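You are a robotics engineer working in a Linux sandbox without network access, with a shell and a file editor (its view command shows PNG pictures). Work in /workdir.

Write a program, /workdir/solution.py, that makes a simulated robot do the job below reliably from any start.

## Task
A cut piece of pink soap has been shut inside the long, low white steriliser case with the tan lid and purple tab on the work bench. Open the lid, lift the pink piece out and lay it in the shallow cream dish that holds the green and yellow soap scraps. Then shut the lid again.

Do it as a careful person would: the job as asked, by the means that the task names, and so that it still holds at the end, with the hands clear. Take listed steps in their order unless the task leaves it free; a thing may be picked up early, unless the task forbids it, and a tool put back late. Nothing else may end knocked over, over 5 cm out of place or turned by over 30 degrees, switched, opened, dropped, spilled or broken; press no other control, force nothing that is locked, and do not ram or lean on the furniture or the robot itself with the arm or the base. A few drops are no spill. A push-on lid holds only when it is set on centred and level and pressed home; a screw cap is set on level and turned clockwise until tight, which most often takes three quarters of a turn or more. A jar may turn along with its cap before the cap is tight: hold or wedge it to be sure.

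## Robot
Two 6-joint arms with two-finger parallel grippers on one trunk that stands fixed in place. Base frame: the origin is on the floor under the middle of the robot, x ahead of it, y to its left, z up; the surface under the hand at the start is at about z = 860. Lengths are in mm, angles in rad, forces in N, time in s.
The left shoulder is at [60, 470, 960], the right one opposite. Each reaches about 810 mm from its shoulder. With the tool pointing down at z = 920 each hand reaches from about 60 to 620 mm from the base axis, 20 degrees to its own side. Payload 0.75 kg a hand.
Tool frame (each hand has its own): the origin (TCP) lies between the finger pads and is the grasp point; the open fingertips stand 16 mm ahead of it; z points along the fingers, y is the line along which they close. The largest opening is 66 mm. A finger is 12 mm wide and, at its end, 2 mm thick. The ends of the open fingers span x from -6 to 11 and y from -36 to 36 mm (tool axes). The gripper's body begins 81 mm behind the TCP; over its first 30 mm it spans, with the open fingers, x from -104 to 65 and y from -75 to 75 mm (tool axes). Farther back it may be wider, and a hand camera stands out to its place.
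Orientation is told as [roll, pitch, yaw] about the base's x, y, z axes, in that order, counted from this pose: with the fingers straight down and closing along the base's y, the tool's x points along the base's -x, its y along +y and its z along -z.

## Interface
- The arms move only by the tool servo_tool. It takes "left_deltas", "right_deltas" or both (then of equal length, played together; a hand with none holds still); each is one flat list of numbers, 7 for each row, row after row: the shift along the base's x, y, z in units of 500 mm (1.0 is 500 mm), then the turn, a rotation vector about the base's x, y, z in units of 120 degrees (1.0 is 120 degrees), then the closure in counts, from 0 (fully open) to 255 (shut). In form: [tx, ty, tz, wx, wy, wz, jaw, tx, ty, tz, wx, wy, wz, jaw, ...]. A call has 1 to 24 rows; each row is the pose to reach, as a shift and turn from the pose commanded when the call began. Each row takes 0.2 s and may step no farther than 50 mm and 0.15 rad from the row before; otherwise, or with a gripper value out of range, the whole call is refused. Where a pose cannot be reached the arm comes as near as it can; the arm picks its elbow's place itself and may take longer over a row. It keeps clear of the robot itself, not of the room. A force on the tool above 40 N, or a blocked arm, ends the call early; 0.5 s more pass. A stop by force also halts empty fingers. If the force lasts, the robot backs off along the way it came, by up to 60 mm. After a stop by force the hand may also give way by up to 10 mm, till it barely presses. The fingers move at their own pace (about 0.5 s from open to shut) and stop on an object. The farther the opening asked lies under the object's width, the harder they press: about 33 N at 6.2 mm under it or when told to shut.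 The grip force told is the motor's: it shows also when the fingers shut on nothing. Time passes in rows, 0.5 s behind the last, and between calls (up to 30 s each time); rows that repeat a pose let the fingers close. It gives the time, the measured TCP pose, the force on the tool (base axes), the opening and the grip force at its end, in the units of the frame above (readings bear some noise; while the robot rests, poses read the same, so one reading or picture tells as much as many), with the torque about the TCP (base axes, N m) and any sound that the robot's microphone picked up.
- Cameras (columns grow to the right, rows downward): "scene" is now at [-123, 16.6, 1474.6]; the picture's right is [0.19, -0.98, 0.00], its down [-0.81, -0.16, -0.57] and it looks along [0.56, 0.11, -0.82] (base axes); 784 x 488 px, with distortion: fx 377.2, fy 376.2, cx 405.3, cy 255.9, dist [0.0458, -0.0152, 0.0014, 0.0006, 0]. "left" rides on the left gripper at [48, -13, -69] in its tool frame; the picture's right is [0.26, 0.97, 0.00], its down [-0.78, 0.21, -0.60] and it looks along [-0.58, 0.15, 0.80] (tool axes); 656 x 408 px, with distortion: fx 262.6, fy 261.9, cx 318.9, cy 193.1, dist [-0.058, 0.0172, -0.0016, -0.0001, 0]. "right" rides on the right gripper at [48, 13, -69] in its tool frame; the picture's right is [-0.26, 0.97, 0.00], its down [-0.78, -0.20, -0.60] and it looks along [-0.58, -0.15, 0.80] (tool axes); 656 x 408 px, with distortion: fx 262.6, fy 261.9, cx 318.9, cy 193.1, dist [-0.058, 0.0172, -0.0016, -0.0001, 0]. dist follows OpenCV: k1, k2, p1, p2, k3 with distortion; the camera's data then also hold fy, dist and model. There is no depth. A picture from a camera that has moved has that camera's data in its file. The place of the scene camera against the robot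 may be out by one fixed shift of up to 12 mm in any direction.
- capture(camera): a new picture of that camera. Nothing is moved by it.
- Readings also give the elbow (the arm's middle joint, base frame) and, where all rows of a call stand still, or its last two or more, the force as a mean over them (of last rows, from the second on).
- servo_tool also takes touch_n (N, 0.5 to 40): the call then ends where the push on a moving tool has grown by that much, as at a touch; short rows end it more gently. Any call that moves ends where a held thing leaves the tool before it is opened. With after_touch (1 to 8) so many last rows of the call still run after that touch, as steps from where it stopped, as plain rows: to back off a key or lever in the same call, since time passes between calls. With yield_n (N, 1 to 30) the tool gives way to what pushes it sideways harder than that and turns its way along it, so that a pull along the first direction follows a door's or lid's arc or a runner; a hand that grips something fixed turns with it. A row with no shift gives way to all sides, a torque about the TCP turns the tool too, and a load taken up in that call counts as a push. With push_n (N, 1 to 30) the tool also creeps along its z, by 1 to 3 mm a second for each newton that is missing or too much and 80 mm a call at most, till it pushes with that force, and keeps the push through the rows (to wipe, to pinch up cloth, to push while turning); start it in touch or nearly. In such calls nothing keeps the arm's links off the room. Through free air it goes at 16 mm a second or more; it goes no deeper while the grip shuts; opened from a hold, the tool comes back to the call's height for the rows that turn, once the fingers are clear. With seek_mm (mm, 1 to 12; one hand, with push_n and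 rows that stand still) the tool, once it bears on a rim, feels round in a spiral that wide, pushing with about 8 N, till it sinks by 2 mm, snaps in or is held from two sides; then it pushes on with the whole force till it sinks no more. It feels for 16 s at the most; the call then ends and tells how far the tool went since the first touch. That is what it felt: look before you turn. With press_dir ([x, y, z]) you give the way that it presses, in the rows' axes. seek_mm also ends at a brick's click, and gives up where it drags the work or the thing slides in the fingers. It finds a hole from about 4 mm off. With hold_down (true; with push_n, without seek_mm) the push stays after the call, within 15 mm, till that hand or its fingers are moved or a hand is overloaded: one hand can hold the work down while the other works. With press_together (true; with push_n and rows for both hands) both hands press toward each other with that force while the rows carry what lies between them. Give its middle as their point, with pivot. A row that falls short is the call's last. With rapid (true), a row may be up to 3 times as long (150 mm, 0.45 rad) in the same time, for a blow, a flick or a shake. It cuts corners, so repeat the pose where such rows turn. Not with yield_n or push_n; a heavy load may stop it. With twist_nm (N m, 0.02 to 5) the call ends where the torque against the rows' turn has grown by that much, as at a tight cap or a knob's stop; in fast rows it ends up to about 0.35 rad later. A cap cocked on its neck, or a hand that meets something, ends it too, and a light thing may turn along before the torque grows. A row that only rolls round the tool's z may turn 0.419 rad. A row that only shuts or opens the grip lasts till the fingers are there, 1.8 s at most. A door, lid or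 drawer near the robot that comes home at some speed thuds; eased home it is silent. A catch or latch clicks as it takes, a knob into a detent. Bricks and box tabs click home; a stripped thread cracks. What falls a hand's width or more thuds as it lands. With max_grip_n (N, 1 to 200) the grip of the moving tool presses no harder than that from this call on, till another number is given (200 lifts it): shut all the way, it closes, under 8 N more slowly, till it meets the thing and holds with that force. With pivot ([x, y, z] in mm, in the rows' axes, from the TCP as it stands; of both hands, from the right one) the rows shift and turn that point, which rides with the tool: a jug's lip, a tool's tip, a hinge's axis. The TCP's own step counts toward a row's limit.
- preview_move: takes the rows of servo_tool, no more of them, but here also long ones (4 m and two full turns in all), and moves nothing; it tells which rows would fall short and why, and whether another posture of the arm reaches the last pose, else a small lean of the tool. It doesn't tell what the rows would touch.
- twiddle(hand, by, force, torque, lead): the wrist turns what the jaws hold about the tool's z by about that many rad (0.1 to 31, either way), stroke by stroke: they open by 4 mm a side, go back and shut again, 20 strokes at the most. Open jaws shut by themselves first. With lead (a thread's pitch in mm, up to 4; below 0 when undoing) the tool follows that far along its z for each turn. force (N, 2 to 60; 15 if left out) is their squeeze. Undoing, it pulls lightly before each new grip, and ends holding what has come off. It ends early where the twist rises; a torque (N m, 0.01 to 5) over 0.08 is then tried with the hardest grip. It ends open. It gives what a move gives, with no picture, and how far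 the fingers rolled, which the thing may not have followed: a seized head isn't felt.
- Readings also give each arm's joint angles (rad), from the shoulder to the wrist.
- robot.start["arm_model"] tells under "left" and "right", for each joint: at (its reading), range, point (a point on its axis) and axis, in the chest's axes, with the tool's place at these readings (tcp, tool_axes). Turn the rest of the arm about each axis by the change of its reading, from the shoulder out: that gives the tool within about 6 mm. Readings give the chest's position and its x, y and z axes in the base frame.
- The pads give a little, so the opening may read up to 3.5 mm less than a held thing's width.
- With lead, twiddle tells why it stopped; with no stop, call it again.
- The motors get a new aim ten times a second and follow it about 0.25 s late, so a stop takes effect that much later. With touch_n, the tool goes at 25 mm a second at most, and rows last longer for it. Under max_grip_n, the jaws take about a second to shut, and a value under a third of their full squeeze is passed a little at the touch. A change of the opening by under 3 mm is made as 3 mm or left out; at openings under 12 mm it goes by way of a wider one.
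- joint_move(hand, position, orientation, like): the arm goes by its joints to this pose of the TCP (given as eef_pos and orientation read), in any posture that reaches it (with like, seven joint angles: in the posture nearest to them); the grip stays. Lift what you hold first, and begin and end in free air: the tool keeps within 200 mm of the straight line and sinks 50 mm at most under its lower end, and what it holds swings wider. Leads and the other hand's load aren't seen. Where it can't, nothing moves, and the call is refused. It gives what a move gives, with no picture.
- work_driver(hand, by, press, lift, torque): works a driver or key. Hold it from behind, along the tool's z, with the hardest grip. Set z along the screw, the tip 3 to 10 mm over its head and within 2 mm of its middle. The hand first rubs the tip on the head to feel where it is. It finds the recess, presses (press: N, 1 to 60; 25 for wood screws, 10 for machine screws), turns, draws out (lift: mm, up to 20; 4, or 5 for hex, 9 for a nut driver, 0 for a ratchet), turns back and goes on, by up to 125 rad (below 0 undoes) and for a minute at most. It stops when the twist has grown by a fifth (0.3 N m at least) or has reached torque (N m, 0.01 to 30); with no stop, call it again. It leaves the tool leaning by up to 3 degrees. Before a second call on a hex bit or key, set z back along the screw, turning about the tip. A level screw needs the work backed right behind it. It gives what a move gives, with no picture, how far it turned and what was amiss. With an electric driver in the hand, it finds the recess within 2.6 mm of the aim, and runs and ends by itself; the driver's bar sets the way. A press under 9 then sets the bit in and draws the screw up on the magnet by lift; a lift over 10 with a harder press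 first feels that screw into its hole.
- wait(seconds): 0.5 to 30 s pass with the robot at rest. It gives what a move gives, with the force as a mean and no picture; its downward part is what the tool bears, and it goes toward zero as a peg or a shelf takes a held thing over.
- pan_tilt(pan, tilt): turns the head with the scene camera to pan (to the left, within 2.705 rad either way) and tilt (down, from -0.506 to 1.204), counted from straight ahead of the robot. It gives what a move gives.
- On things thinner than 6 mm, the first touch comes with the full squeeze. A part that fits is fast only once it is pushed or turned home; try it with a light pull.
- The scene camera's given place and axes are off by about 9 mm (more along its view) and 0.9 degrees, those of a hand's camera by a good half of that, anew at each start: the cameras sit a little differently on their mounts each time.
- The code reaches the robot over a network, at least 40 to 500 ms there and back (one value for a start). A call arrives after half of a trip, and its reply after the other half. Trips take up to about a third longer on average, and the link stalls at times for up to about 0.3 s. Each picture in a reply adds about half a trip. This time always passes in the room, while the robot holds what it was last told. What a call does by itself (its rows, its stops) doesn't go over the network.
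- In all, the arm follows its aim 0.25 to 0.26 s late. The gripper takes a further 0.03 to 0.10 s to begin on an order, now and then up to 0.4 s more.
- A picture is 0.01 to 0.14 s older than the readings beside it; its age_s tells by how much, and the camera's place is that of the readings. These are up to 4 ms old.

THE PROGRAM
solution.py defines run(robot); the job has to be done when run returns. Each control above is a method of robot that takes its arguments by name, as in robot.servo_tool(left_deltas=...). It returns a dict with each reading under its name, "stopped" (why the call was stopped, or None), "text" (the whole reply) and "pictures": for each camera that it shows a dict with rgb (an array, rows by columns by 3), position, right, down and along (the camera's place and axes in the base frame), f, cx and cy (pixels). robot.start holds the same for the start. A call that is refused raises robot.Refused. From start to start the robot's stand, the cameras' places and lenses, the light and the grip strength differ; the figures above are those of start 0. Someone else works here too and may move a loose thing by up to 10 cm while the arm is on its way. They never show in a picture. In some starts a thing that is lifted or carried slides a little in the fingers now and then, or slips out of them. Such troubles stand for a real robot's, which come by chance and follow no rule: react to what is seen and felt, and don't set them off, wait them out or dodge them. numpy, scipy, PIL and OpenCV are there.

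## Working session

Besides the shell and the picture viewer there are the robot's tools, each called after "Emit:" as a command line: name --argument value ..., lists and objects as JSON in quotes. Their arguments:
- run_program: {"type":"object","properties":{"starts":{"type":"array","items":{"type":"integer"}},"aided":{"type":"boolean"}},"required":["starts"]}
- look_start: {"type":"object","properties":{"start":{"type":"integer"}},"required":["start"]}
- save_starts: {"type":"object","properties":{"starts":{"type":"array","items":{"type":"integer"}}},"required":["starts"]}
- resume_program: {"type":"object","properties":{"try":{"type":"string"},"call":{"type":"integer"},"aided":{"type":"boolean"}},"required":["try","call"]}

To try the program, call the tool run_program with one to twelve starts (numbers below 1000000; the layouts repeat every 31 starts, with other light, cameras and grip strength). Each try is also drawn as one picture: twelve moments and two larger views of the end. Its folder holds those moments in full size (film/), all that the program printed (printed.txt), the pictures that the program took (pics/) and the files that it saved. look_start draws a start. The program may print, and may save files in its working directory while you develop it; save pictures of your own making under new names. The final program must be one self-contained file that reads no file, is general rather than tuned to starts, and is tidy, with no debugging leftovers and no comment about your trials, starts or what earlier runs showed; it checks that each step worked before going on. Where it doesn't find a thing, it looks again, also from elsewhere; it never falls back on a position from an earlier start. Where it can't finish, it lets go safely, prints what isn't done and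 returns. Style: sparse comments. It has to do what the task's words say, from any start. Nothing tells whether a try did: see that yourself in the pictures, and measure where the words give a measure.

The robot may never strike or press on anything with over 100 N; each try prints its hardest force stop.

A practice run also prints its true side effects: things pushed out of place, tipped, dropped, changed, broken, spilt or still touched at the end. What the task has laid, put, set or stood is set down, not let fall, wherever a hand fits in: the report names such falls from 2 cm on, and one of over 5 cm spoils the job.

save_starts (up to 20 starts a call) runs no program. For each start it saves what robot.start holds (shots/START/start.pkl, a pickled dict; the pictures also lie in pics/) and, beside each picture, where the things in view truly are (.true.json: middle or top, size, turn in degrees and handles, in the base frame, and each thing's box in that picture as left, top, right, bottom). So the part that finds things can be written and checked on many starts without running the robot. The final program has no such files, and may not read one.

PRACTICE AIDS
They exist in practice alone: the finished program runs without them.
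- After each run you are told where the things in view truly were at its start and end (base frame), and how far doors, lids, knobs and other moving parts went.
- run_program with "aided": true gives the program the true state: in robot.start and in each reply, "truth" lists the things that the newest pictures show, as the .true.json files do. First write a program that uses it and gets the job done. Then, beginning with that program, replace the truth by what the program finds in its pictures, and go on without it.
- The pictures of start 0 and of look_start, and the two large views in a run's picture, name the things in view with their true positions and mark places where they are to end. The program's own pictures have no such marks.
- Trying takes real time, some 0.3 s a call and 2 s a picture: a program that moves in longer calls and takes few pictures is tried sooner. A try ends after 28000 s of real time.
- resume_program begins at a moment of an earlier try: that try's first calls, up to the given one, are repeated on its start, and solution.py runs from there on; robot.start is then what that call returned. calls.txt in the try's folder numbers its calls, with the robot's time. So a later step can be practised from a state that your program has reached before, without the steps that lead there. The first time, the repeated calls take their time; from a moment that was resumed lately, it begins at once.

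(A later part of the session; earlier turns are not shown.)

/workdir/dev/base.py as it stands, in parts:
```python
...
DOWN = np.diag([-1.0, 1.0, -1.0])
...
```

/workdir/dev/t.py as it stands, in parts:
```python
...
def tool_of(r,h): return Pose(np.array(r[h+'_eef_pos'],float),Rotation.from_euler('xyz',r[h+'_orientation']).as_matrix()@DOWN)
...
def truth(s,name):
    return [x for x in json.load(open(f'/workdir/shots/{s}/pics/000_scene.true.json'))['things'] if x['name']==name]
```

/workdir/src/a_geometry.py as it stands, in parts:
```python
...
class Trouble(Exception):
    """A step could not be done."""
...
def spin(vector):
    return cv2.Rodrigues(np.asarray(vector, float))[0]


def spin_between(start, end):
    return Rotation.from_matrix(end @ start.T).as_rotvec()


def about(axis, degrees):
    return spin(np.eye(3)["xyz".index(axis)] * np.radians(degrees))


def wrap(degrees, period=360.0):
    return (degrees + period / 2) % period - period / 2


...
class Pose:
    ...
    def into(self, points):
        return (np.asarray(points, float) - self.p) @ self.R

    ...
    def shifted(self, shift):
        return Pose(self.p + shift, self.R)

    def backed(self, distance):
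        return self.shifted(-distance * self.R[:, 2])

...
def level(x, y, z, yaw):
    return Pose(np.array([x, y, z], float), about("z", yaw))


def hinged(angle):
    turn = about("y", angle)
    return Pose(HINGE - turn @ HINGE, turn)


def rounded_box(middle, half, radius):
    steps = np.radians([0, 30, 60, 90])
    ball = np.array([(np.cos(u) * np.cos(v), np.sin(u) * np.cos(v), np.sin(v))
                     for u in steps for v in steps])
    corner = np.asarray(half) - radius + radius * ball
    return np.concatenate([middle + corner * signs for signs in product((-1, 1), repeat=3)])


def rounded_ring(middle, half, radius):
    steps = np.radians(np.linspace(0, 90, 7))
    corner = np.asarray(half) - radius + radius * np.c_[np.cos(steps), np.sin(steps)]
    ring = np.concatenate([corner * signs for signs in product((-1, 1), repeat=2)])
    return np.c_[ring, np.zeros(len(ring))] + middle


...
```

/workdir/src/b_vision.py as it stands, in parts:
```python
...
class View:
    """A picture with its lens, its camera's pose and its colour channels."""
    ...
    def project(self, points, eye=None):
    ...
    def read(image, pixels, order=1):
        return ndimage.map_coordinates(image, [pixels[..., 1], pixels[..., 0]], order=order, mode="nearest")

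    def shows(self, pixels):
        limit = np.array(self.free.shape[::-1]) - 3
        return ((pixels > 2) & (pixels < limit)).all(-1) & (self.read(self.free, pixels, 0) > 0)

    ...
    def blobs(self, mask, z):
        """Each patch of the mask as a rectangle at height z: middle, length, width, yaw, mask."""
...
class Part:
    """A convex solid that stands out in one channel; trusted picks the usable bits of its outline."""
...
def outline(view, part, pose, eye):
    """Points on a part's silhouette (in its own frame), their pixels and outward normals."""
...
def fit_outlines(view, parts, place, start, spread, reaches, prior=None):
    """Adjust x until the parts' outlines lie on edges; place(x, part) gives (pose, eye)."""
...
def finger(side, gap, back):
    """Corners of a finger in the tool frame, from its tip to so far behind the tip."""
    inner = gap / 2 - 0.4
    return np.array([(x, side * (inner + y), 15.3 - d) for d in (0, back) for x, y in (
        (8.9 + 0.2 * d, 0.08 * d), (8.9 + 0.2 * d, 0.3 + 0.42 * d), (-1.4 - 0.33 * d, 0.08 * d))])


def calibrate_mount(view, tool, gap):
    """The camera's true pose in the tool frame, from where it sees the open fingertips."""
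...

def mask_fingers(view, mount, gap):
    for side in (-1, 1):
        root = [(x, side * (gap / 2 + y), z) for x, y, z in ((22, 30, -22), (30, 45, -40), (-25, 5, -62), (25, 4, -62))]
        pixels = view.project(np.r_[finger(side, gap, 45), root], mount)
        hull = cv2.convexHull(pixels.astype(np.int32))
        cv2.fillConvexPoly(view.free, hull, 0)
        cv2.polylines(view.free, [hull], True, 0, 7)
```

View /workdir/view/z.png

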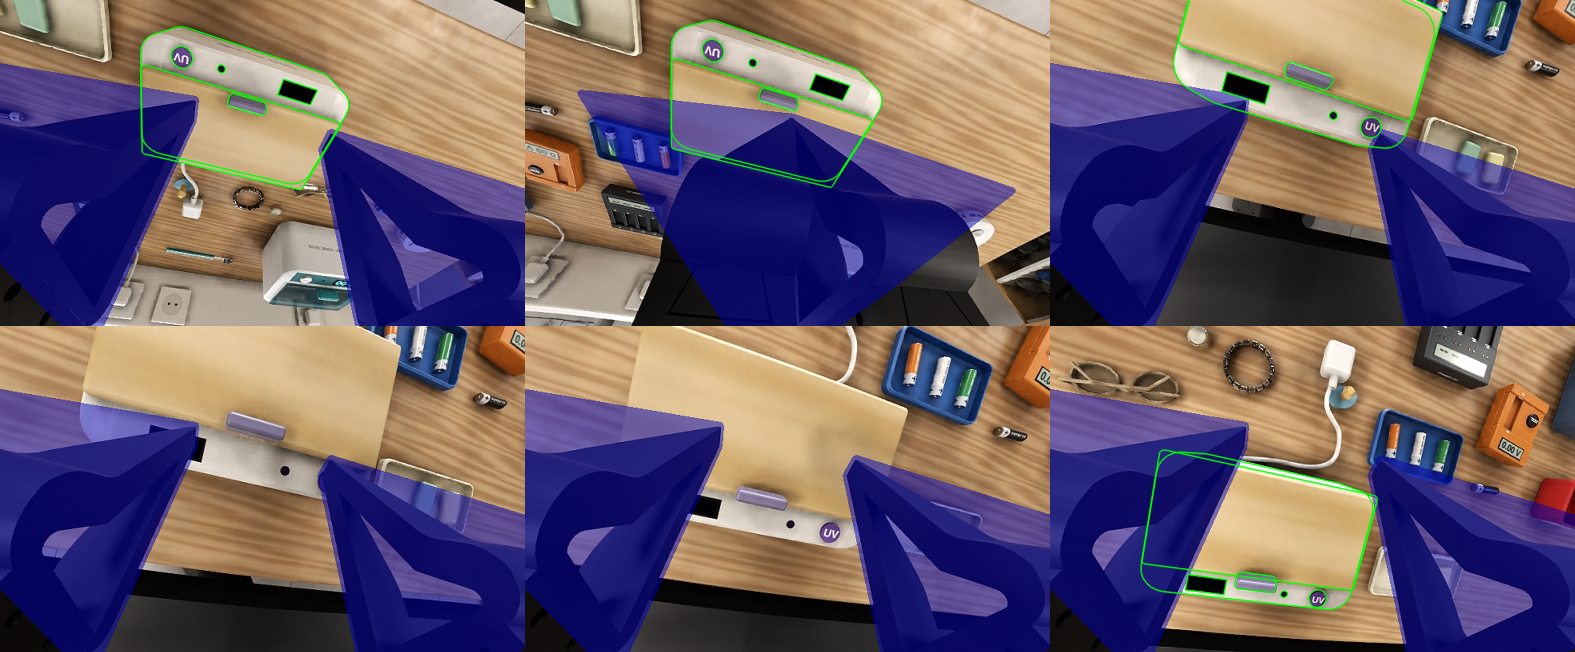

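```bash
cd /workdir && python3 - <<'EOF'
s=open('src/b_vision.py').read()
a=s.index('def mask_fingers')
s=s[:a]+'''def mask_fingers(view, mount, gap):
    for side in (-1, 1):
        root = [(x, side * (gap / 2 + y), z) for x, y, z in (
            (17, 17, -22), (17, 30, -28), (20, 42, -48), (-27, 5, -62), (25, 8, -62), (-15, 30, -40))]
        for corners in (finger(side, gap, 75), root):
            hull = cv2.convexHull(view.project(corners, mount).astype(np.int32))
            cv2.fillConvexPoly(view.free, hull, 0)
            cv2.polylines(view.free, [hull], True, 0, 6)


def leaned(view, lean):
    """The camera's pose if the hand, or the head, truly leans by this rotation vector (degrees)."""
    turn = spin(np.radians(lean))
    pivot = (view.tool or view.eye).p
    return Pose(pivot + turn @ (view.eye.p - pivot), turn @ view.eye.R)


def edge_score(view, parts, poses, shifts):
    """How much of the parts' outlines lies on edges, for each shift in pixels."""
    score = np.zeros(len(shifts))
    for part, pose in zip(parts, poses):
        _, pixels, normals = outline(view, part, pose, view.eye)
        moved = pixels + shifts[:, None]
        channel = view.channels[part.channel]
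        drop = view.read(channel, moved - 2.5 * normals) - view.read(channel, moved + 2.5 * normals)
        score += (np.clip(drop, -0.1, 0.3) * view.shows(moved)).sum(1)
    return score


def best_shift(view, parts, poses, depth, radius):
    """The shift in mm, across the line of sight, that lays the outlines best on edges."""
    steps = np.arange(-radius, radius + 1, 2.0)
    shifts = np.array(list(product(steps, steps)))
    best = shifts[edge_score(view, parts, poses, shifts).argmax()]
    return view.eye.R[:, :2] @ (best / view.focal * depth)

'''
open('src/b_vision.py','w').write(s)
EOF
cat > src/c_case.py <<'EOF'

DECK = [
    Part(rounded_ring(DISPLAY, (9, 20), 0.1), "dark", spacing=2),
    Part(np.r_[rounded_ring(BUTTON, (10, 10), 10), rounded_ring(BUTTON - [0, 0, 4], (10, 10), 10)],
         "violet", spacing=2),
    Part(rounded_ring([-59, -35, 0.3], (4, 4), 4), "dark", spacing=2),
]
SHELL = Part(np.concatenate([rounded_ring([0, 0, z], CASE_HALF - inset, 25 - inset)
                             for z, inset in ((0, 2.6), (-2.6, 0), (-71.4, 0), (-74, 2.6))]),
             "blue", lambda p: (p[:, 0] < -46) & (p[:, 2] > -66), spacing=3)
TAB = Part(rounded_box([-37, 0, 19], [5, 20, 10], 4), "blue", on_lid=True, spacing=2)


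@dataclass
class Case:
    pose: Pose
    lid: float = 0.0

    @property
    def lid_pose(self):
        return self.pose @ hinged(self.lid)

    def pose_of(self, part):
        return self.lid_pose if part.on_lid else self.pose


def case_guesses(view):
    """Poses at which a black window and a purple knob lie as on the case's deck."""
    red, green, blue = cv2.GaussianBlur(view.rgb, (0, 0), 0.8).transpose(2, 0, 1)
    bright = (red + green + blue) / 3
    around = cv2.dilate(bright, np.ones((41, 41)))
    z = BENCH + CASE_HEIGHT
    windows = [b for b in view.blobs(bright < 0.3 * around, z) if 24 < b.length < 56 and 8 < b.width < 30]
    violet = (np.minimum(blue, 1.25 * red) - green) / (bright + 20) > 0.1
    knobs = [b for b in view.blobs(violet, z) if 11 < b.length < 36 and b.width > 6]
    for window, knob in product(windows, knobs):
        across = window.middle - knob.middle
        if 100 < np.linalg.norm(across) < 155:
            turn = about("z", np.degrees(np.arctan2(across[1], across[0])) - 90)
            middle = (window.middle + knob.middle - turn @ (DISPLAY + BUTTON)) / 2
            yield Pose(np.r_[middle[:2], z], turn)


def fit_case(view, case, parts, spread, reaches):
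    """x holds the case's place and yaw, the lid's angle and the camera's lean about x and y."""
    def place(x, part):
        return Case(level(*x[:4]), x[4]).pose_of(part), leaned(view, [*x[5:], 0])

    fit = fit_outlines(view, parts, place, np.r_[case.pose.p, case.pose.yaw, case.lid, 0, 0], spread, reaches)
    return Case(level(*fit.x[:4]), fit.x[4]), np.r_[fit.x[5:], 0], fit


def lid_angle(view, pose):
    """The angle at which the purple tab shows best, or None."""
    angles = np.arange(-4.0, 110.0)
    sideways = np.outer(np.arange(-6, 7, 2.0), (view.eye.R.T @ pose.R[:, 1])[:2])
    scores = []
    for angle in angles:
        lid = Case(pose, angle).lid_pose
        colours = view.colours(lid.out([(-37, y, z) for y in range(-14, 15, 4) for z in (16, 20, 24)]))
        purple = np.sum(colours[:, 2] > 1.02 * colours[:, 1]) / 24
        count = len(outline(view, TAB, lid, view.eye)[0])
        scores.append(purple * edge_score(view, [TAB], [lid], sideways).max() / max(count, 20) if purple else 0)
    return angles[np.argmax(scores)] if max(scores) > 0.08 else None


def find_case(view, expected=None):
    """The case and the camera's lean, or None. The lid's angle is None where the tab is hidden."""
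    guesses = list(case_guesses(view))
    if expected:
        depth = view.eye.into(expected.out(DISPLAY))[2]
        guesses.append(expected.shifted(best_shift(view, DECK, [expected] * 3, depth, 30)))
    lean = 3.0 if view.tool else 0.7
    fits = [fit_case(view, Case(guess), DECK + [SHELL], [20, 20, 8, 8, 1, lean, lean], (9, 6, 4, 3, 2, 2))
            for guess in guesses]
    fits = [f for f in fits
            if f[2].share() > 0.6 and f[2].share(slice(3)) > 0.65 and np.sort(f[2].matched[:3])[1] >= 8]
    if not fits:
        return None
    case, lean, _ = max(fits, key=lambda f: f[2].matched.sum())
    view.eye = leaned(view, lean)
    case.lid = lid_angle(view, case.pose)
    if case.lid is not None:
        case = fit_case(view, case, DECK + [SHELL, TAB], [5, 5, 3, 2, 4, 0.01, 0.01], (5, 3, 2, 2))[0]
    return case, lean


def track_tab(view, case):
    """The case again, fitted from close by so that its tab lies where it shows; None if it doesn't."""
    parts = [TAB] + DECK
    depth = view.eye.into(case.lid_pose.out(TAB.corners.mean(0)))[2]
    shift = best_shift(view, [TAB], [case.lid_pose], depth, 34)
    case = Case(case.pose.shifted(shift), case.lid)
    case, _, fit = fit_case(view, case, parts, [5, 5, 3, 1.5, 0.2 if case.lid < 5 else 2, 1, 1], (9, 6, 4, 3, 2, 2))
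    return (case, _) if fit.matched[0] > 30 and fit.share(0) > 0.45 else None

EOF
cat > src/e_arm.py <<'EOF'

# ---------------------------------------------------------------- arms

class Link:
    """The robot's controls, and the newest readings."""

    def __init__(self, robot):
        self.robot = robot
        self.state = dict(robot.start)

    def call(self, name, **arguments):
        try:
            reply = getattr(self.robot, name)(**arguments)
        except self.robot.Refused as refusal:
            raise Trouble(f"{name} was refused: {refusal}")
        self.state.update(reply)
        return reply

    def picture(self, camera):
        return View(self.call("capture", camera=camera)["pictures"][camera])


class Arm:
    """One arm. Its poses are true ones: the readings turned by the lean that its camera has seen."""

    JOINTS = [0, 1, 3, 4, 5, 6]
    SLACK = np.array([3, 18, 8, 3, 4, 3]) / 1000  # how far friction keeps each joint behind its aim

    def __init__(self, link, side):
        self.link, self.side = link, side
        self.sign = 1 if side == "left" else -1
        model, chest = link.state["arm_model"][side], np.array(link.state["chest position"])
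        self.home, self.limits, self.axes, self.points = (
            np.array(model[key], float)[self.JOINTS] for key in ("at", "range", "axis", "point"))
        self.axes /= np.linalg.norm(self.axes, axis=1, keepdims=True)
        self.points += chest
        self.home_tool = Pose(model["tcp"] + chest, Rotation.from_matrix(np.array(model["tool_axes"]).T).as_matrix())
        self.shoulder = self.points[1]
        self.behind = np.zeros(6)
        self.lean = np.eye(3)
        self.jaw = 0
        self.mount, self.mount_share = None, -1.0
        self.prepare(View(link.state["pictures"][side]))

    def reading(self, name):
        return self.link.state[f"{self.side}_{name}"]

    @property
    def gap(self):
        return self.reading("finger_gap")

    @property
    def read_tool(self):
        turn = Rotation.from_euler("xyz", self.reading("orientation")).as_matrix()
        return Pose(np.array(self.reading("eef_pos"), float), turn @ DOWN)

    @property
    def tool(self):
        return Pose(self.read_tool.p, self.lean @ self.read_tool.R)

    @property
    def angles(self):
        return self.refine(self.read_tool, np.array(self.reading("joint angles"))[self.JOINTS], 2)[0]

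    def forward(self, angles):
        moved, axes, points = level(0, 0, 0, 0), [], []
        for axis, point, change in zip(self.axes, self.points, angles - self.home):
            axes.append(moved.R @ axis)
            points.append(moved.out(point))
            turn = spin(axis * change)
            moved = moved @ Pose(point - turn @ point, turn)
        tool = moved @ self.home_tool
        return tool, np.r_[np.cross(axes, tool.p - points).T, 200 * np.transpose(axes)]

    def refine(self, pose, angles, rounds):
        for _ in range(rounds):
            tool, slope = self.forward(angles)
            miss = np.r_[pose.p - tool.p, 200 * spin_between(tool.R, pose.R)]
            if np.abs(miss).max() < 0.02:
                break
            step = np.linalg.solve(slope.T @ slope + 4 * np.eye(6), slope.T @ miss)
            angles = angles + step / max(1.0, np.abs(step).max() / 0.5)
        return angles, np.abs(miss).max()

    def solve(self, pose, spare=0.0):
        """Joint angles for a pose, elbow up; None if it is not so many mm within reach."""
        pose = Pose(pose.p, self.lean.T @ pose.R)
        wrist = pose.backed(200).p - self.shoulder
        if not 200 < np.linalg.norm(wrist) < 603 - spare:
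            return None
        was = self.points[4] - self.shoulder
        swing = np.arctan2(wrist[1], wrist[0]) - np.arctan2(was[1], was[0])
        angles = np.array([self.home[0] + swing * self.axes[0, 2], 0.3, 1.3, 0, 1.4, 0])
        turn = self.forward(angles)[0].R.T @ pose.R
        angles[5] = -np.arctan2(turn[1, 0] - turn[0, 1], turn[0, 0] + turn[1, 1])
        angles, miss = self.refine(pose, angles, 25)
        angles[5] = wrap(angles[5], 2 * np.pi)
        inside = (angles > self.limits[:, 0] + 0.06) & (angles < self.limits[:, 1] - 0.06)
        return angles if miss < 0.1 and inside.all() and angles[2] > 0.3 and angles[4] > 0.3 else None

    def follow(self, course, **options):
        """Play joint angles row by row, each aim leading its joint by the slack. True if not stopped."""
        here = self.angles
        aims, behind, last = [here + self.behind], self.behind, here
        for angles in course:
            moving = np.abs(angles - last) > 0.0006
            behind = np.where(moving, np.sign(angles - last) * self.SLACK, behind)
            last = np.where(moving, angles, last)
            before, after = self.forward(aims[-1])[0], self.forward(angles + behind)[0]
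            rows = 1 + int(max(np.linalg.norm(after.p - before.p) / 46,
                               np.linalg.norm(spin_between(before.R, after.R)) / 0.14))
            aims += list(np.linspace(aims[-1], angles + behind, rows + 1)[1:])
        for first in range(0, len(aims) - 1, 24):
            origin, *poses = (self.forward(aim)[0] for aim in aims[first:first + 25])
            rows = [np.r_[(pose.p - origin.p) / 500, spin_between(origin.R, pose.R) / np.radians(120), self.jaw]
                    for pose in poses]
            reply = self.link.call("servo_tool", **{f"{self.side}_deltas": np.ravel(rows).tolist()}, **options)
            if reply["stopped"]:
                self.behind = np.zeros(6)
                return False
        self.behind = np.clip(aims[-1] - self.angles, -self.SLACK, self.SLACK)
        return True

    def course(self, poses, pace):
        course = [self.angles]
        for pose in poses:
            goal = self.solve(pose)
            if goal is None:
                raise Trouble(f"the {self.side} hand cannot reach {pose.p.round()}")
            before, after = self.forward(course[-1])[0], self.forward(goal)[0]
            length = max(np.linalg.norm(after.p - before.p), 250 * np.abs(goal - course[-1]).max())
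            course += list(np.linspace(course[-1], goal, int(length / pace) + 2)[1:])
        return course[1:]

    def move(self, *poses, pace=35.0, within=None):
        """Go through the poses at so many mm a row, then correct the last to within so many mm."""
        course = self.course(poses, pace)
        if not self.follow(course + course[-1:]):
            raise Trouble(f"the {self.side} arm was stopped: {self.link.state['stopped']}")
        for _ in range(3 if within else 0):
            if np.linalg.norm(self.tool.p - poses[-1].p) <= within:
                break
            self.follow(course[-1:] * 2)

    def set_gap(self, gap):
        self.jaw = float(np.clip(255 * (1 - gap / 66), 0, 255))
        self.hold(2)

    def grip(self, force):
        self.jaw = 255
        self.hold(5, max_grip_n=force)

    def hold(self, rows, **options):
        before = self.angles
        self.link.call("servo_tool", **{f"{self.side}_deltas": [0, 0, 0, 0, 0, 0, self.jaw] * rows}, **options)
        self.behind = np.clip(self.behind + before - self.angles, -self.SLACK, self.SLACK)

    def prepare(self, view):
        if self.gap > 60 and self.mount_share < 0.97:
            mount, share = calibrate_mount(view, self.read_tool, self.gap)
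            if share > self.mount_share:
                self.mount, self.mount_share = mount, share
        view.tool = self.tool
        view.eye = view.tool @ self.mount
        mask_fingers(view, self.mount, self.gap)
        return view

    def look(self):
        return self.prepare(self.link.picture(self.side))

    def correct_lean(self, lean):
        self.lean = spin(np.radians(lean)) @ self.lean

EOF
cat > dev/t2.py <<'EOF'
exec(open('dev/t.py').read())
class FakeRobot:
    Refused=KeyError
    def __init__(s,n): s.start=pickle.load(open(f'/workdir/shots/{n}/start.pkl','rb'))
if __name__=='__main__':
  for n in (0,6):
    link=Link(FakeRobot(n))
    for side in HANDS:
        arm=Arm(link,side); rng=np.random.default_rng(0); bad=0; tot=0; t0=time.time()
        for i in range(300):
            q=np.array([rng.uniform(-.3,1.5),rng.uniform(-.3,.9),rng.uniform(.4,2.2),rng.uniform(-1,1),rng.uniform(.5,2),rng.uniform(-2.95,2.95)])
            P=arm.forward(q)[0]
            if P.R[2,2]>-.6: continue
            s=arm.solve(P); tot+=1; bad+= s is None or np.abs(s-q).max()>.01
        print(side,bad,tot,time.time()-t0,arm.mount.p,arm.mount_share)
  for n in range(34):
    st=FakeRobot(n).start; tr=np.array(truth(n,'uv steriliser box')[0]['centre'])+[0,0,37]; t0=time.time()
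    f=find_case(View(st['pictures']['scene']))
    print(n,None if f is None else (f[0].pose.p-tr,round(f[0].pose.yaw,1),f[0].lid and round(f[0].lid,1),f[1]),'%.1f'%(time.time()-t0),[round(calibrate_mount(View(st['pictures'][h]),tool_of(st,h),65.9)[1],2) for h in HANDS])
EOF
python3 dev/t2.py | sed 's/array//g;s/np.float64//g'
```

```text
left 0 167 0.9384846687316895 [ 49.7 -11.3 -71. ] 1.0
right 0 167 1.2507765293121338 [ 45.2  15.9 -61.3] 0.9890710382513661
left 0 167 0.7984027862548828 [ 47.3  -9.5 -71.6] 1.0
right 0 167 1.1103317737579346 [ 47.   16.3 -69.5] 1.0
0 (([12.2,  9.2,  9.7]), (0.3), (0.8), ([-0.1,  0.3,  0. ])) 0.4 [(1.0), (0.99)]
1 (([5.5, 3. , 8.6]), (0.1), (1.1), ([-0.1,  0.3,  0. ])) 0.4 [(0.99), (0.99)]
2 (([11.9, 14.5,  6.3]), (1.4), (0.7), ([-0.3,  0.2,  0. ])) 0.4 [(0.99), (1.0)]
3 (([ 1.9, -0.6,  5. ]), (-0.5), (0.3), ([-0.1,  0.1,  0. ])) 0.4 [(0.99), (0.52)]
4 (([-20. ,  23.5,  16.6]), (2.1), (0.5), ([-0.1,  0.5,  0. ])) 0.4 [(0.99), (1.0)]
5 (([-16.1,   9. ,   6.5]), (1.3), (0.4), ([-0.1,  0.2,  0. ])) 0.4 [(0.99), (0.98)]
6 (([-20.5, -18.4,   9.3]), (0.1), (0.7), ([-0.1,  0.3,  0. ])) 0.4 [(1.0), (1.0)]
7 (([ 0.2, -0.2,  8.1]), (-0.4), (0.6), ([-0.1,  0.2,  0. ])) 0.4 [(1.0), (1.0)]
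8 (([13.7,  4.9, -4.2]), (0.7), (-0.4), ([ 0.1, -0.2,  0. ])) 0.4 [(1.0), (1.0)]
9 (([-1.4, -7.2,  2.2]), (1.7), (0.2), ([0.2, 0.1, 0. ])) 0.4 [(1.0), (1.0)]
10 (([-6.6,  2.8, -5. ]), (-0.1), (0.1), ([ 0. , -0.2,  0. ])) 0.4 [(1.0), (1.0)]
11 (([ 9.6, -3.8,  0.6]), (0.3), (0.2), ([ 0., -0.,  0.])) 0.5 [(1.0), (1.0)]
12 (([-27.9,   6.4,  11.6]), (-0.4), (0.6), ([-0.2,  0.3,  0. ])) 0.4 [(1.0), (1.0)]
13 (([-0.8,  6.2,  9.3]), (0.7), (0.2), ([-0.1,  0.3,  0. ])) 0.4 [(1.0), (1.0)]
14 (([ 10.1, -21.4,   3.5]), (0.5), (0.0), ([0. , 0.1, 0. ])) 0.7 [(1.0), (1.0)]
15 (([ 13.2, -15.6,  10.9]), (-1.1), (0.8), ([-0.2,  0.4,  0. ])) 0.6 [(1.0), (1.0)]
16 (([ 6.3,  5.7, -5.7]), (0.4), (-0.1), ([ 0.1, -0.2,  0. ])) 0.4 [(0.98), (1.0)]
17 (([ 2.6, -0.4, -1.2]), (-0.5), (-0.3), ([ 0. , -0.1,  0. ])) 0.4 [(1.0), (1.0)]
18 (([-0.9,  6.9,  6.3]), (0.7), (0.8), ([-0.3,  0.2,  0. ])) 0.4 [(1.0), (1.0)]
19 (([5.5, 9.8, 8.6]), (0.4), (0.6), ([-0.2,  0.3,  0. ])) 0.4 [(1.0), (1.0)]
20 (([-4.5,  5.5,  4.8]), (0.9), (0.1), ([-0.1,  0.1,  0. ])) 0.4 [(0.99), (1.0)]
21 (([17.3, -6.1,  3.2]), (0.7), (0.0), ([0. , 0.1, 0. ])) 0.5 [(1.0), (1.0)]
22 (([-2.1,  3.5,  4.8]), (-0.0), (0.3), ([-0.1,  0.2,  0. ])) 0.5 [(1.0), (1.0)]
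23 None 0.0 [(0.97), (1.0)]
24 (([-10.4,   1.6,   8.7]), (0.5), (0.6), ([-0.2,  0.3,  0. ])) 0.5 [(1.0), (0.99)]
25 (([-4.9, 19.7,  4.8]), (0.6), (0.3), ([-0.2,  0.1,  0. ])) 0.4 [(0.98), (1.0)]
26 (([18.8, -2.6,  2. ]), (0.5), (0.1), ([-0.1,  0. ,  0. ])) 0.4 [(1.0), (1.0)]
27 (([  8.8, -10.4,   5.1]), (0.7), (0.4), ([-0. ,  0.2,  0. ])) 0.4 [(0.98), (1.0)]
28 (([7.4, 4.9, 4. ]), (-0.8), (-0.0), ([-0.3,  0.1,  0. ])) 0.4 [(1.0), (1.0)]
29 (([2.9, 4. , 9.7]), (1.8), (0.5), ([-0.2,  0.3,  0. ])) 0.4 [(1.0), (1.0)]
30 (([12.8, -5.3,  7.2]), (0.9), (0.1), ([-0.1,  0.3,  0. ])) 0.4 [(1.0), (1.0)]
31 (([12.3,  7.9,  6.2]), (-0.1), (0.1), ([-0.1,  0.2,  0. ])) 0.3 [(1.0), (1.0)]
32 (([-0.2, -4.1, -1.5]), (0.4), (0.1), ([ 0.2, -0.1,  0. ])) 0.4 [(1.0), (1.0)]
33 (([12.2,  2.3, -4.3]), (-0.2), (-0.2), ([ 0. , -0.2,  0. ])) 0.6 [(0.98), (1.0)]
```

```bash
cd /workdir; ls -R src dev | head -60; cat src/a_geometry.py src/b_vision.py
```

```text
dev:
ba0.py
ba1.py
base.py
e1.py
e2.py
e3.py
e4.py
finger.py
fric.py
kin.py
mont.py
mounts.pkl
t.py
t1.py
t2.py
zoom.py

src:
a_geometry.py
b_vision.py
c_case.py
e_arm.py
"""Open the steriliser, move the pink soap piece to the scrap dish and shut the lid.

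Lengths are in mm. Angles are in degrees, except joint angles and rotation vectors.
"""
from dataclasses import dataclass, replace
from itertools import product
from typing import Callable

import cv2
import numpy as np
from scipy import ndimage
from scipy.spatial.transform import Rotation

BENCH = 860.0
HANDS = ("left", "right")
DOWN = np.diag([-1.0, 1.0, -1.0])

# The case's frame: origin in the middle of its top, x toward the hinge, z up.
CASE_HALF = np.array([75.0, 117.5])
CASE_HEIGHT = 74.0
HINGE = np.array([74.0, 0.0, 4.0])
DISPLAY = np.array([-59.0, 50.0, 0.3])
BUTTON = np.array([-59.0, -75.0, 4.0])
WELL_MIDDLE = np.array([14.0, 0.0, -56.5])
WELL_HALF = np.array([50.0, 103.0])
TAB_WIDTH = 40.0

SOAP_HALF = np.array([24.0, 15.0, 5.5])
DISH_HALF = np.array([85.0, 40.0])
DISH_RIM = 14.0
DISH_FLOOR = 3.0


class Trouble(Exception):
    """A step could not be done."""


# ---------------------------------------------------------------- geometry

def spin(vector):
    return cv2.Rodrigues(np.asarray(vector, float))[0]


def spin_between(start, end):
    return Rotation.from_matrix(end @ start.T).as_rotvec()


def about(axis, degrees):
    return spin(np.eye(3)["xyz".index(axis)] * np.radians(degrees))


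def wrap(degrees, period=360.0):
    return (degrees + period / 2) % period - period / 2


@dataclass
class Pose:
    p: np.ndarray
    R: np.ndarray

    def out(self, points):
        return np.asarray(points, float) @ self.R.T + self.p

    def into(self, points):
        return (np.asarray(points, float) - self.p) @ self.R

    def __matmul__(self, other):
        return Pose(self.out(other.p), self.R @ other.R)

    def shifted(self, shift):
        return Pose(self.p + shift, self.R)

    def backed(self, distance):
        return self.shifted(-distance * self.R[:, 2])

    @property
    def yaw(self):
        return np.degrees(np.arctan2(self.R[1, 0], self.R[0, 0]))


def level(x, y, z, yaw):
    return Pose(np.array([x, y, z], float), about("z", yaw))


def hinged(angle):
    turn = about("y", angle)
    return Pose(HINGE - turn @ HINGE, turn)


def rounded_box(middle, half, radius):
    steps = np.radians([0, 30, 60, 90])
    ball = np.array([(np.cos(u) * np.cos(v), np.sin(u) * np.cos(v), np.sin(v))
                     for u in steps for v in steps])
    corner = np.asarray(half) - radius + radius * ball
    return np.concatenate([middle + corner * signs for signs in product((-1, 1), repeat=3)])


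def rounded_ring(middle, half, radius):
    steps = np.radians(np.linspace(0, 90, 7))
    corner = np.asarray(half) - radius + radius * np.c_[np.cos(steps), np.sin(steps)]
    ring = np.concatenate([corner * signs for signs in product((-1, 1), repeat=2)])
    return np.c_[ring, np.zeros(len(ring))] + middle


def box_distance(points, middle, half):
    beyond = np.abs(points - middle) - half
    return np.linalg.norm(np.maximum(beyond, 0), axis=-1) + np.minimum(beyond.max(-1), 0)


# ---------------------------------------------------------------- vision

class View:
    """A picture with its lens, its camera's pose and its colour channels."""

    def __init__(self, picture):
        self.rgb = np.asarray(picture["rgb"], np.float32)
        axes = np.array([picture[key] for key in ("right", "down", "along")], float).T
        self.eye = Pose(np.array(picture["position"], float), Rotation.from_matrix(axes).as_matrix())
        self.focal = np.array([picture["f"], picture.get("fy", picture["f"])], float)
        self.centre = np.array([picture["cx"], picture["cy"]], float)
        self.dist = np.array(picture.get("dist", np.zeros(5)), float)
        self.free = np.ones(self.rgb.shape[:2], np.uint8)
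        self.tool = None
        red, green, blue = cv2.GaussianBlur(self.rgb, (0, 0), 0.6).transpose(2, 0, 1)
        total = red + green + blue + 30
        self.channels = {
            "dark": -np.sqrt(total / 200),
            "violet": -green / 150,
            "blue": 5 * (blue - red) / total,
            "tan": 5 * (red - blue) / total,
        }

    def project(self, points, eye=None):
        local = (eye or self.eye).into(points)
        depth = np.maximum(local[..., 2], 5.0)
        x, y = np.clip(local[..., 0] / depth, -4, 4), np.clip(local[..., 1] / depth, -4, 4)
        k1, k2, p1, p2, k3 = self.dist[:5]
        r2 = np.minimum(x * x + y * y, 3.0)
        gain = 1 + r2 * (k1 + r2 * (k2 + r2 * k3))
        bent = np.stack([x * gain + 2 * p1 * x * y + p2 * (r2 + 2 * x * x),
                         y * gain + 2 * p2 * x * y + p1 * (r2 + 2 * y * y)], -1)
        return bent * self.focal + self.centre

    def on_plane(self, pixels, z):
        flat = (np.asarray(pixels, float).reshape(-1, 1, 2) - self.centre) / self.focal
        flat = cv2.undistortPoints(flat, np.eye(3), self.dist).reshape(-1, 2)
        rays = np.c_[flat, np.ones(len(flat))] @ self.eye.R.T
        return self.eye.p + rays * ((z - self.eye.p[2]) / np.minimum(rays[:, 2:], -1e-3))

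    @staticmethod
    def read(image, pixels, order=1):
        return ndimage.map_coordinates(image, [pixels[..., 1], pixels[..., 0]], order=order, mode="nearest")

    def shows(self, pixels):
        limit = np.array(self.free.shape[::-1]) - 3
        return ((pixels > 2) & (pixels < limit)).all(-1) & (self.read(self.free, pixels, 0) > 0)

    def colours(self, points):
        pixels = self.project(points)
        pixels = pixels[self.shows(pixels)]
        return np.stack([self.read(self.rgb[..., c], pixels) for c in range(3)], -1)

    def blobs(self, mask, z):
        """Each patch of the mask as a rectangle at height z: middle, length, width, yaw, mask."""
        contours = cv2.findContours(mask.astype(np.uint8) & self.free, cv2.RETR_LIST, cv2.CHAIN_APPROX_NONE)[0]
        for contour in contours:
            if cv2.contourArea(contour, True) > -10:
                continue
            ground = self.on_plane(contour, z)[:, :2].astype(np.float32)
            middle, (length, width), yaw = cv2.minAreaRect(ground)
            if length < width:
                length, width, yaw = width, length, yaw + 90
            yield Blob(np.r_[middle, z], length, width, yaw, cv2.contourArea(ground))


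@dataclass
class Blob:
    middle: np.ndarray
    length: float
    width: float
    yaw: float
    area: float


@dataclass
class Part:
    """A convex solid that stands out in one channel; trusted picks the usable bits of its outline."""
    corners: np.ndarray
    channel: str
    trusted: Callable = None
    on_lid: bool = False
    spacing: float = 4.0


def outline(view, part, pose, eye):
    """Points on a part's silhouette (in its own frame), their pixels and outward normals."""
    pixels = view.project(pose.out(part.corners), eye)
    ring = cv2.convexHull(pixels.astype(np.float32), returnPoints=False)[:, 0]
    ring = np.r_[ring, ring[0]]
    run = np.r_[0, np.cumsum(np.linalg.norm(np.diff(pixels[ring], axis=0), axis=1))]
    count = int(np.clip(run[-1] / part.spacing, 12, 400))
    at = (np.arange(count) + 0.5) * run[-1] / count
    points, ahead = (np.stack([np.interp(s, run, part.corners[ring, c]) for c in range(3)], -1)
                     for s in (at, at + 0.1))
    here = view.project(pose.out(points), eye)
    normals = (view.project(pose.out(ahead), eye) - here)[:, ::-1] * [1, -1]
    normals /= np.linalg.norm(normals, axis=1, keepdims=True) + 1e-9
    normals *= np.sign(((here - pixels.mean(0)) * normals).sum())
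    keep = view.shows(here)
    if part.trusted:
        keep &= part.trusted(points)
    return points[keep], here[keep], normals[keep]


def edge_strength(view, part, pixels, normals, offsets):
    probes = pixels[:, None] + normals[:, None] * offsets[:, None]
    step = offsets[1] - offsets[0]
    profile = view.read(view.channels[part.channel], probes)
    drop = -ndimage.gaussian_filter1d(profile, 0.9 / step, axis=1, order=1) / step
    return drop * view.shows(probes)


@dataclass
class Fit:
    x: np.ndarray
    matched: list
    sampled: list

    def share(self, which=slice(None)):
        return np.sum(self.matched[which]) / max(np.sum(self.sampled[which]), 1)


def fit_outlines(view, parts, place, start, spread, reaches, prior=None):
    """Adjust x until the parts' outlines lie on edges; place(x, part) gives (pose, eye)."""
    x, spread = np.array(start, float), np.array(spread, float)
    prior = x.copy() if prior is None else np.array(prior, float)
    for reach in reaches:
        offsets = np.arange(-reach - 1.0, reach + 1.1, 0.25 if reach < 8 else 0.5)
        matches, sampled = [], []
        for part in parts:
            points, pixels, normals = outline(view, part, *place(x, part))
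            drop = edge_strength(view, part, pixels, normals, offsets)
            best = (drop * (1 - 0.4 * (offsets / offsets[-1]) ** 2)).argmax(1)
            good = (drop[np.arange(len(best)), best] > 0.02) & (best > 0) & (best < len(offsets) - 1)
            matches.append((points[good], (pixels + normals * offsets[best, None])[good], normals[good]))
            sampled.append(len(points))

        def misses(guess):
            found = []
            for part, (points, edges, normals) in zip(parts, matches):
                pose, eye = place(guess, part)
                found.append(((view.project(pose.out(points), eye) - edges) * normals).sum(1))
            return found

        scale = max(reach / 3, 0.7)
        miss = np.concatenate(misses(x))
        slope = np.stack([np.concatenate(misses(x + 0.01 * d)) - miss for d in np.diag(spread)], -1) / 0.01
        change = np.zeros(len(x))
        for _ in range(8):
            weight = 0.15 / (scale ** 2 + (miss + slope @ change) ** 2)
            change = -np.linalg.solve((slope.T * weight) @ slope + np.eye(len(x)),
                                      slope.T @ (weight * miss) + (x - prior) / spread)
        x = x + change * spread
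    return Fit(x, np.array([(np.abs(m) < 1.5).sum() for m in misses(x)]), np.array(sampled))


def finger(side, gap, back):
    """Corners of a finger in the tool frame, from its tip to so far behind the tip."""
    inner = gap / 2 - 0.4
    return np.array([(x, side * (inner + y), 15.3 - d) for d in (0, back) for x, y in (
        (8.9 + 0.2 * d, 0.08 * d), (8.9 + 0.2 * d, 0.3 + 0.42 * d), (-1.4 - 0.33 * d, 0.08 * d))])


def calibrate_mount(view, tool, gap):
    """The camera's true pose in the tool frame, from where it sees the open fingertips."""
    told = Pose(tool.into(view.eye.p), tool.R.T @ view.eye.R)
    parts = [Part(finger(side, gap, 45), "dark", lambda p: p[:, 2] > np.where(p[:, 0] > 0, -8, -25), spacing=3)
             for side in (-1, 1)]

    def place(x, _):
        return level(0, 0, 0, 0), Pose(told.p + x[:3], spin(np.radians(x[3:])) @ told.R)

    fits = [fit_outlines(view, parts, place, np.r_[shift, 0, 0, 0], [5, 5, 5, 0.4, 0.4, 0.4],
                         (20, 12, 7, 4, 2, 2), np.zeros(6))
            for shift in ((0, 0, 0), (6, 5, 0), (6, -5, 0), (-6, 5, 0), (-6, -5, 0))]
    best = max(fits, key=Fit.share)
    return place(best.x, None)[1], best.share()


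def mask_fingers(view, mount, gap):
    for side in (-1, 1):
        root = [(x, side * (gap / 2 + y), z) for x, y, z in (
            (17, 17, -22), (17, 30, -28), (20, 42, -48), (-27, 5, -62), (25, 8, -62), (-15, 30, -40))]
        for corners in (finger(side, gap, 75), root):
            hull = cv2.convexHull(view.project(corners, mount).astype(np.int32))
            cv2.fillConvexPoly(view.free, hull, 0)
            cv2.polylines(view.free, [hull], True, 0, 6)


def leaned(view, lean):
    """The camera's pose if the hand, or the head, truly leans by this rotation vector (degrees)."""
    turn = spin(np.radians(lean))
    pivot = (view.tool or view.eye).p
    return Pose(pivot + turn @ (view.eye.p - pivot), turn @ view.eye.R)


def edge_score(view, parts, poses, shifts):
    """How much of the parts' outlines lies on edges, for each shift in pixels."""
    score = np.zeros(len(shifts))
    for part, pose in zip(parts, poses):
        _, pixels, normals = outline(view, part, pose, view.eye)
        moved = pixels + shifts[:, None]
        channel = view.channels[part.channel]
        drop = view.read(channel, moved - 2.5 * normals) - view.read(channel, moved + 2.5 * normals)
        score += (np.clip(drop, -0.1, 0.3) * view.shows(moved)).sum(1)
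    return score


def best_shift(view, parts, poses, depth, radius):
    """The shift in mm, across the line of sight, that lays the outlines best on edges."""
    steps = np.arange(-radius, radius + 1, 2.0)
    shifts = np.array(list(product(steps, steps)))
    best = shifts[edge_score(view, parts, poses, shifts).argmax()]
    return view.eye.R[:, :2] @ (best / view.focal * depth)
```

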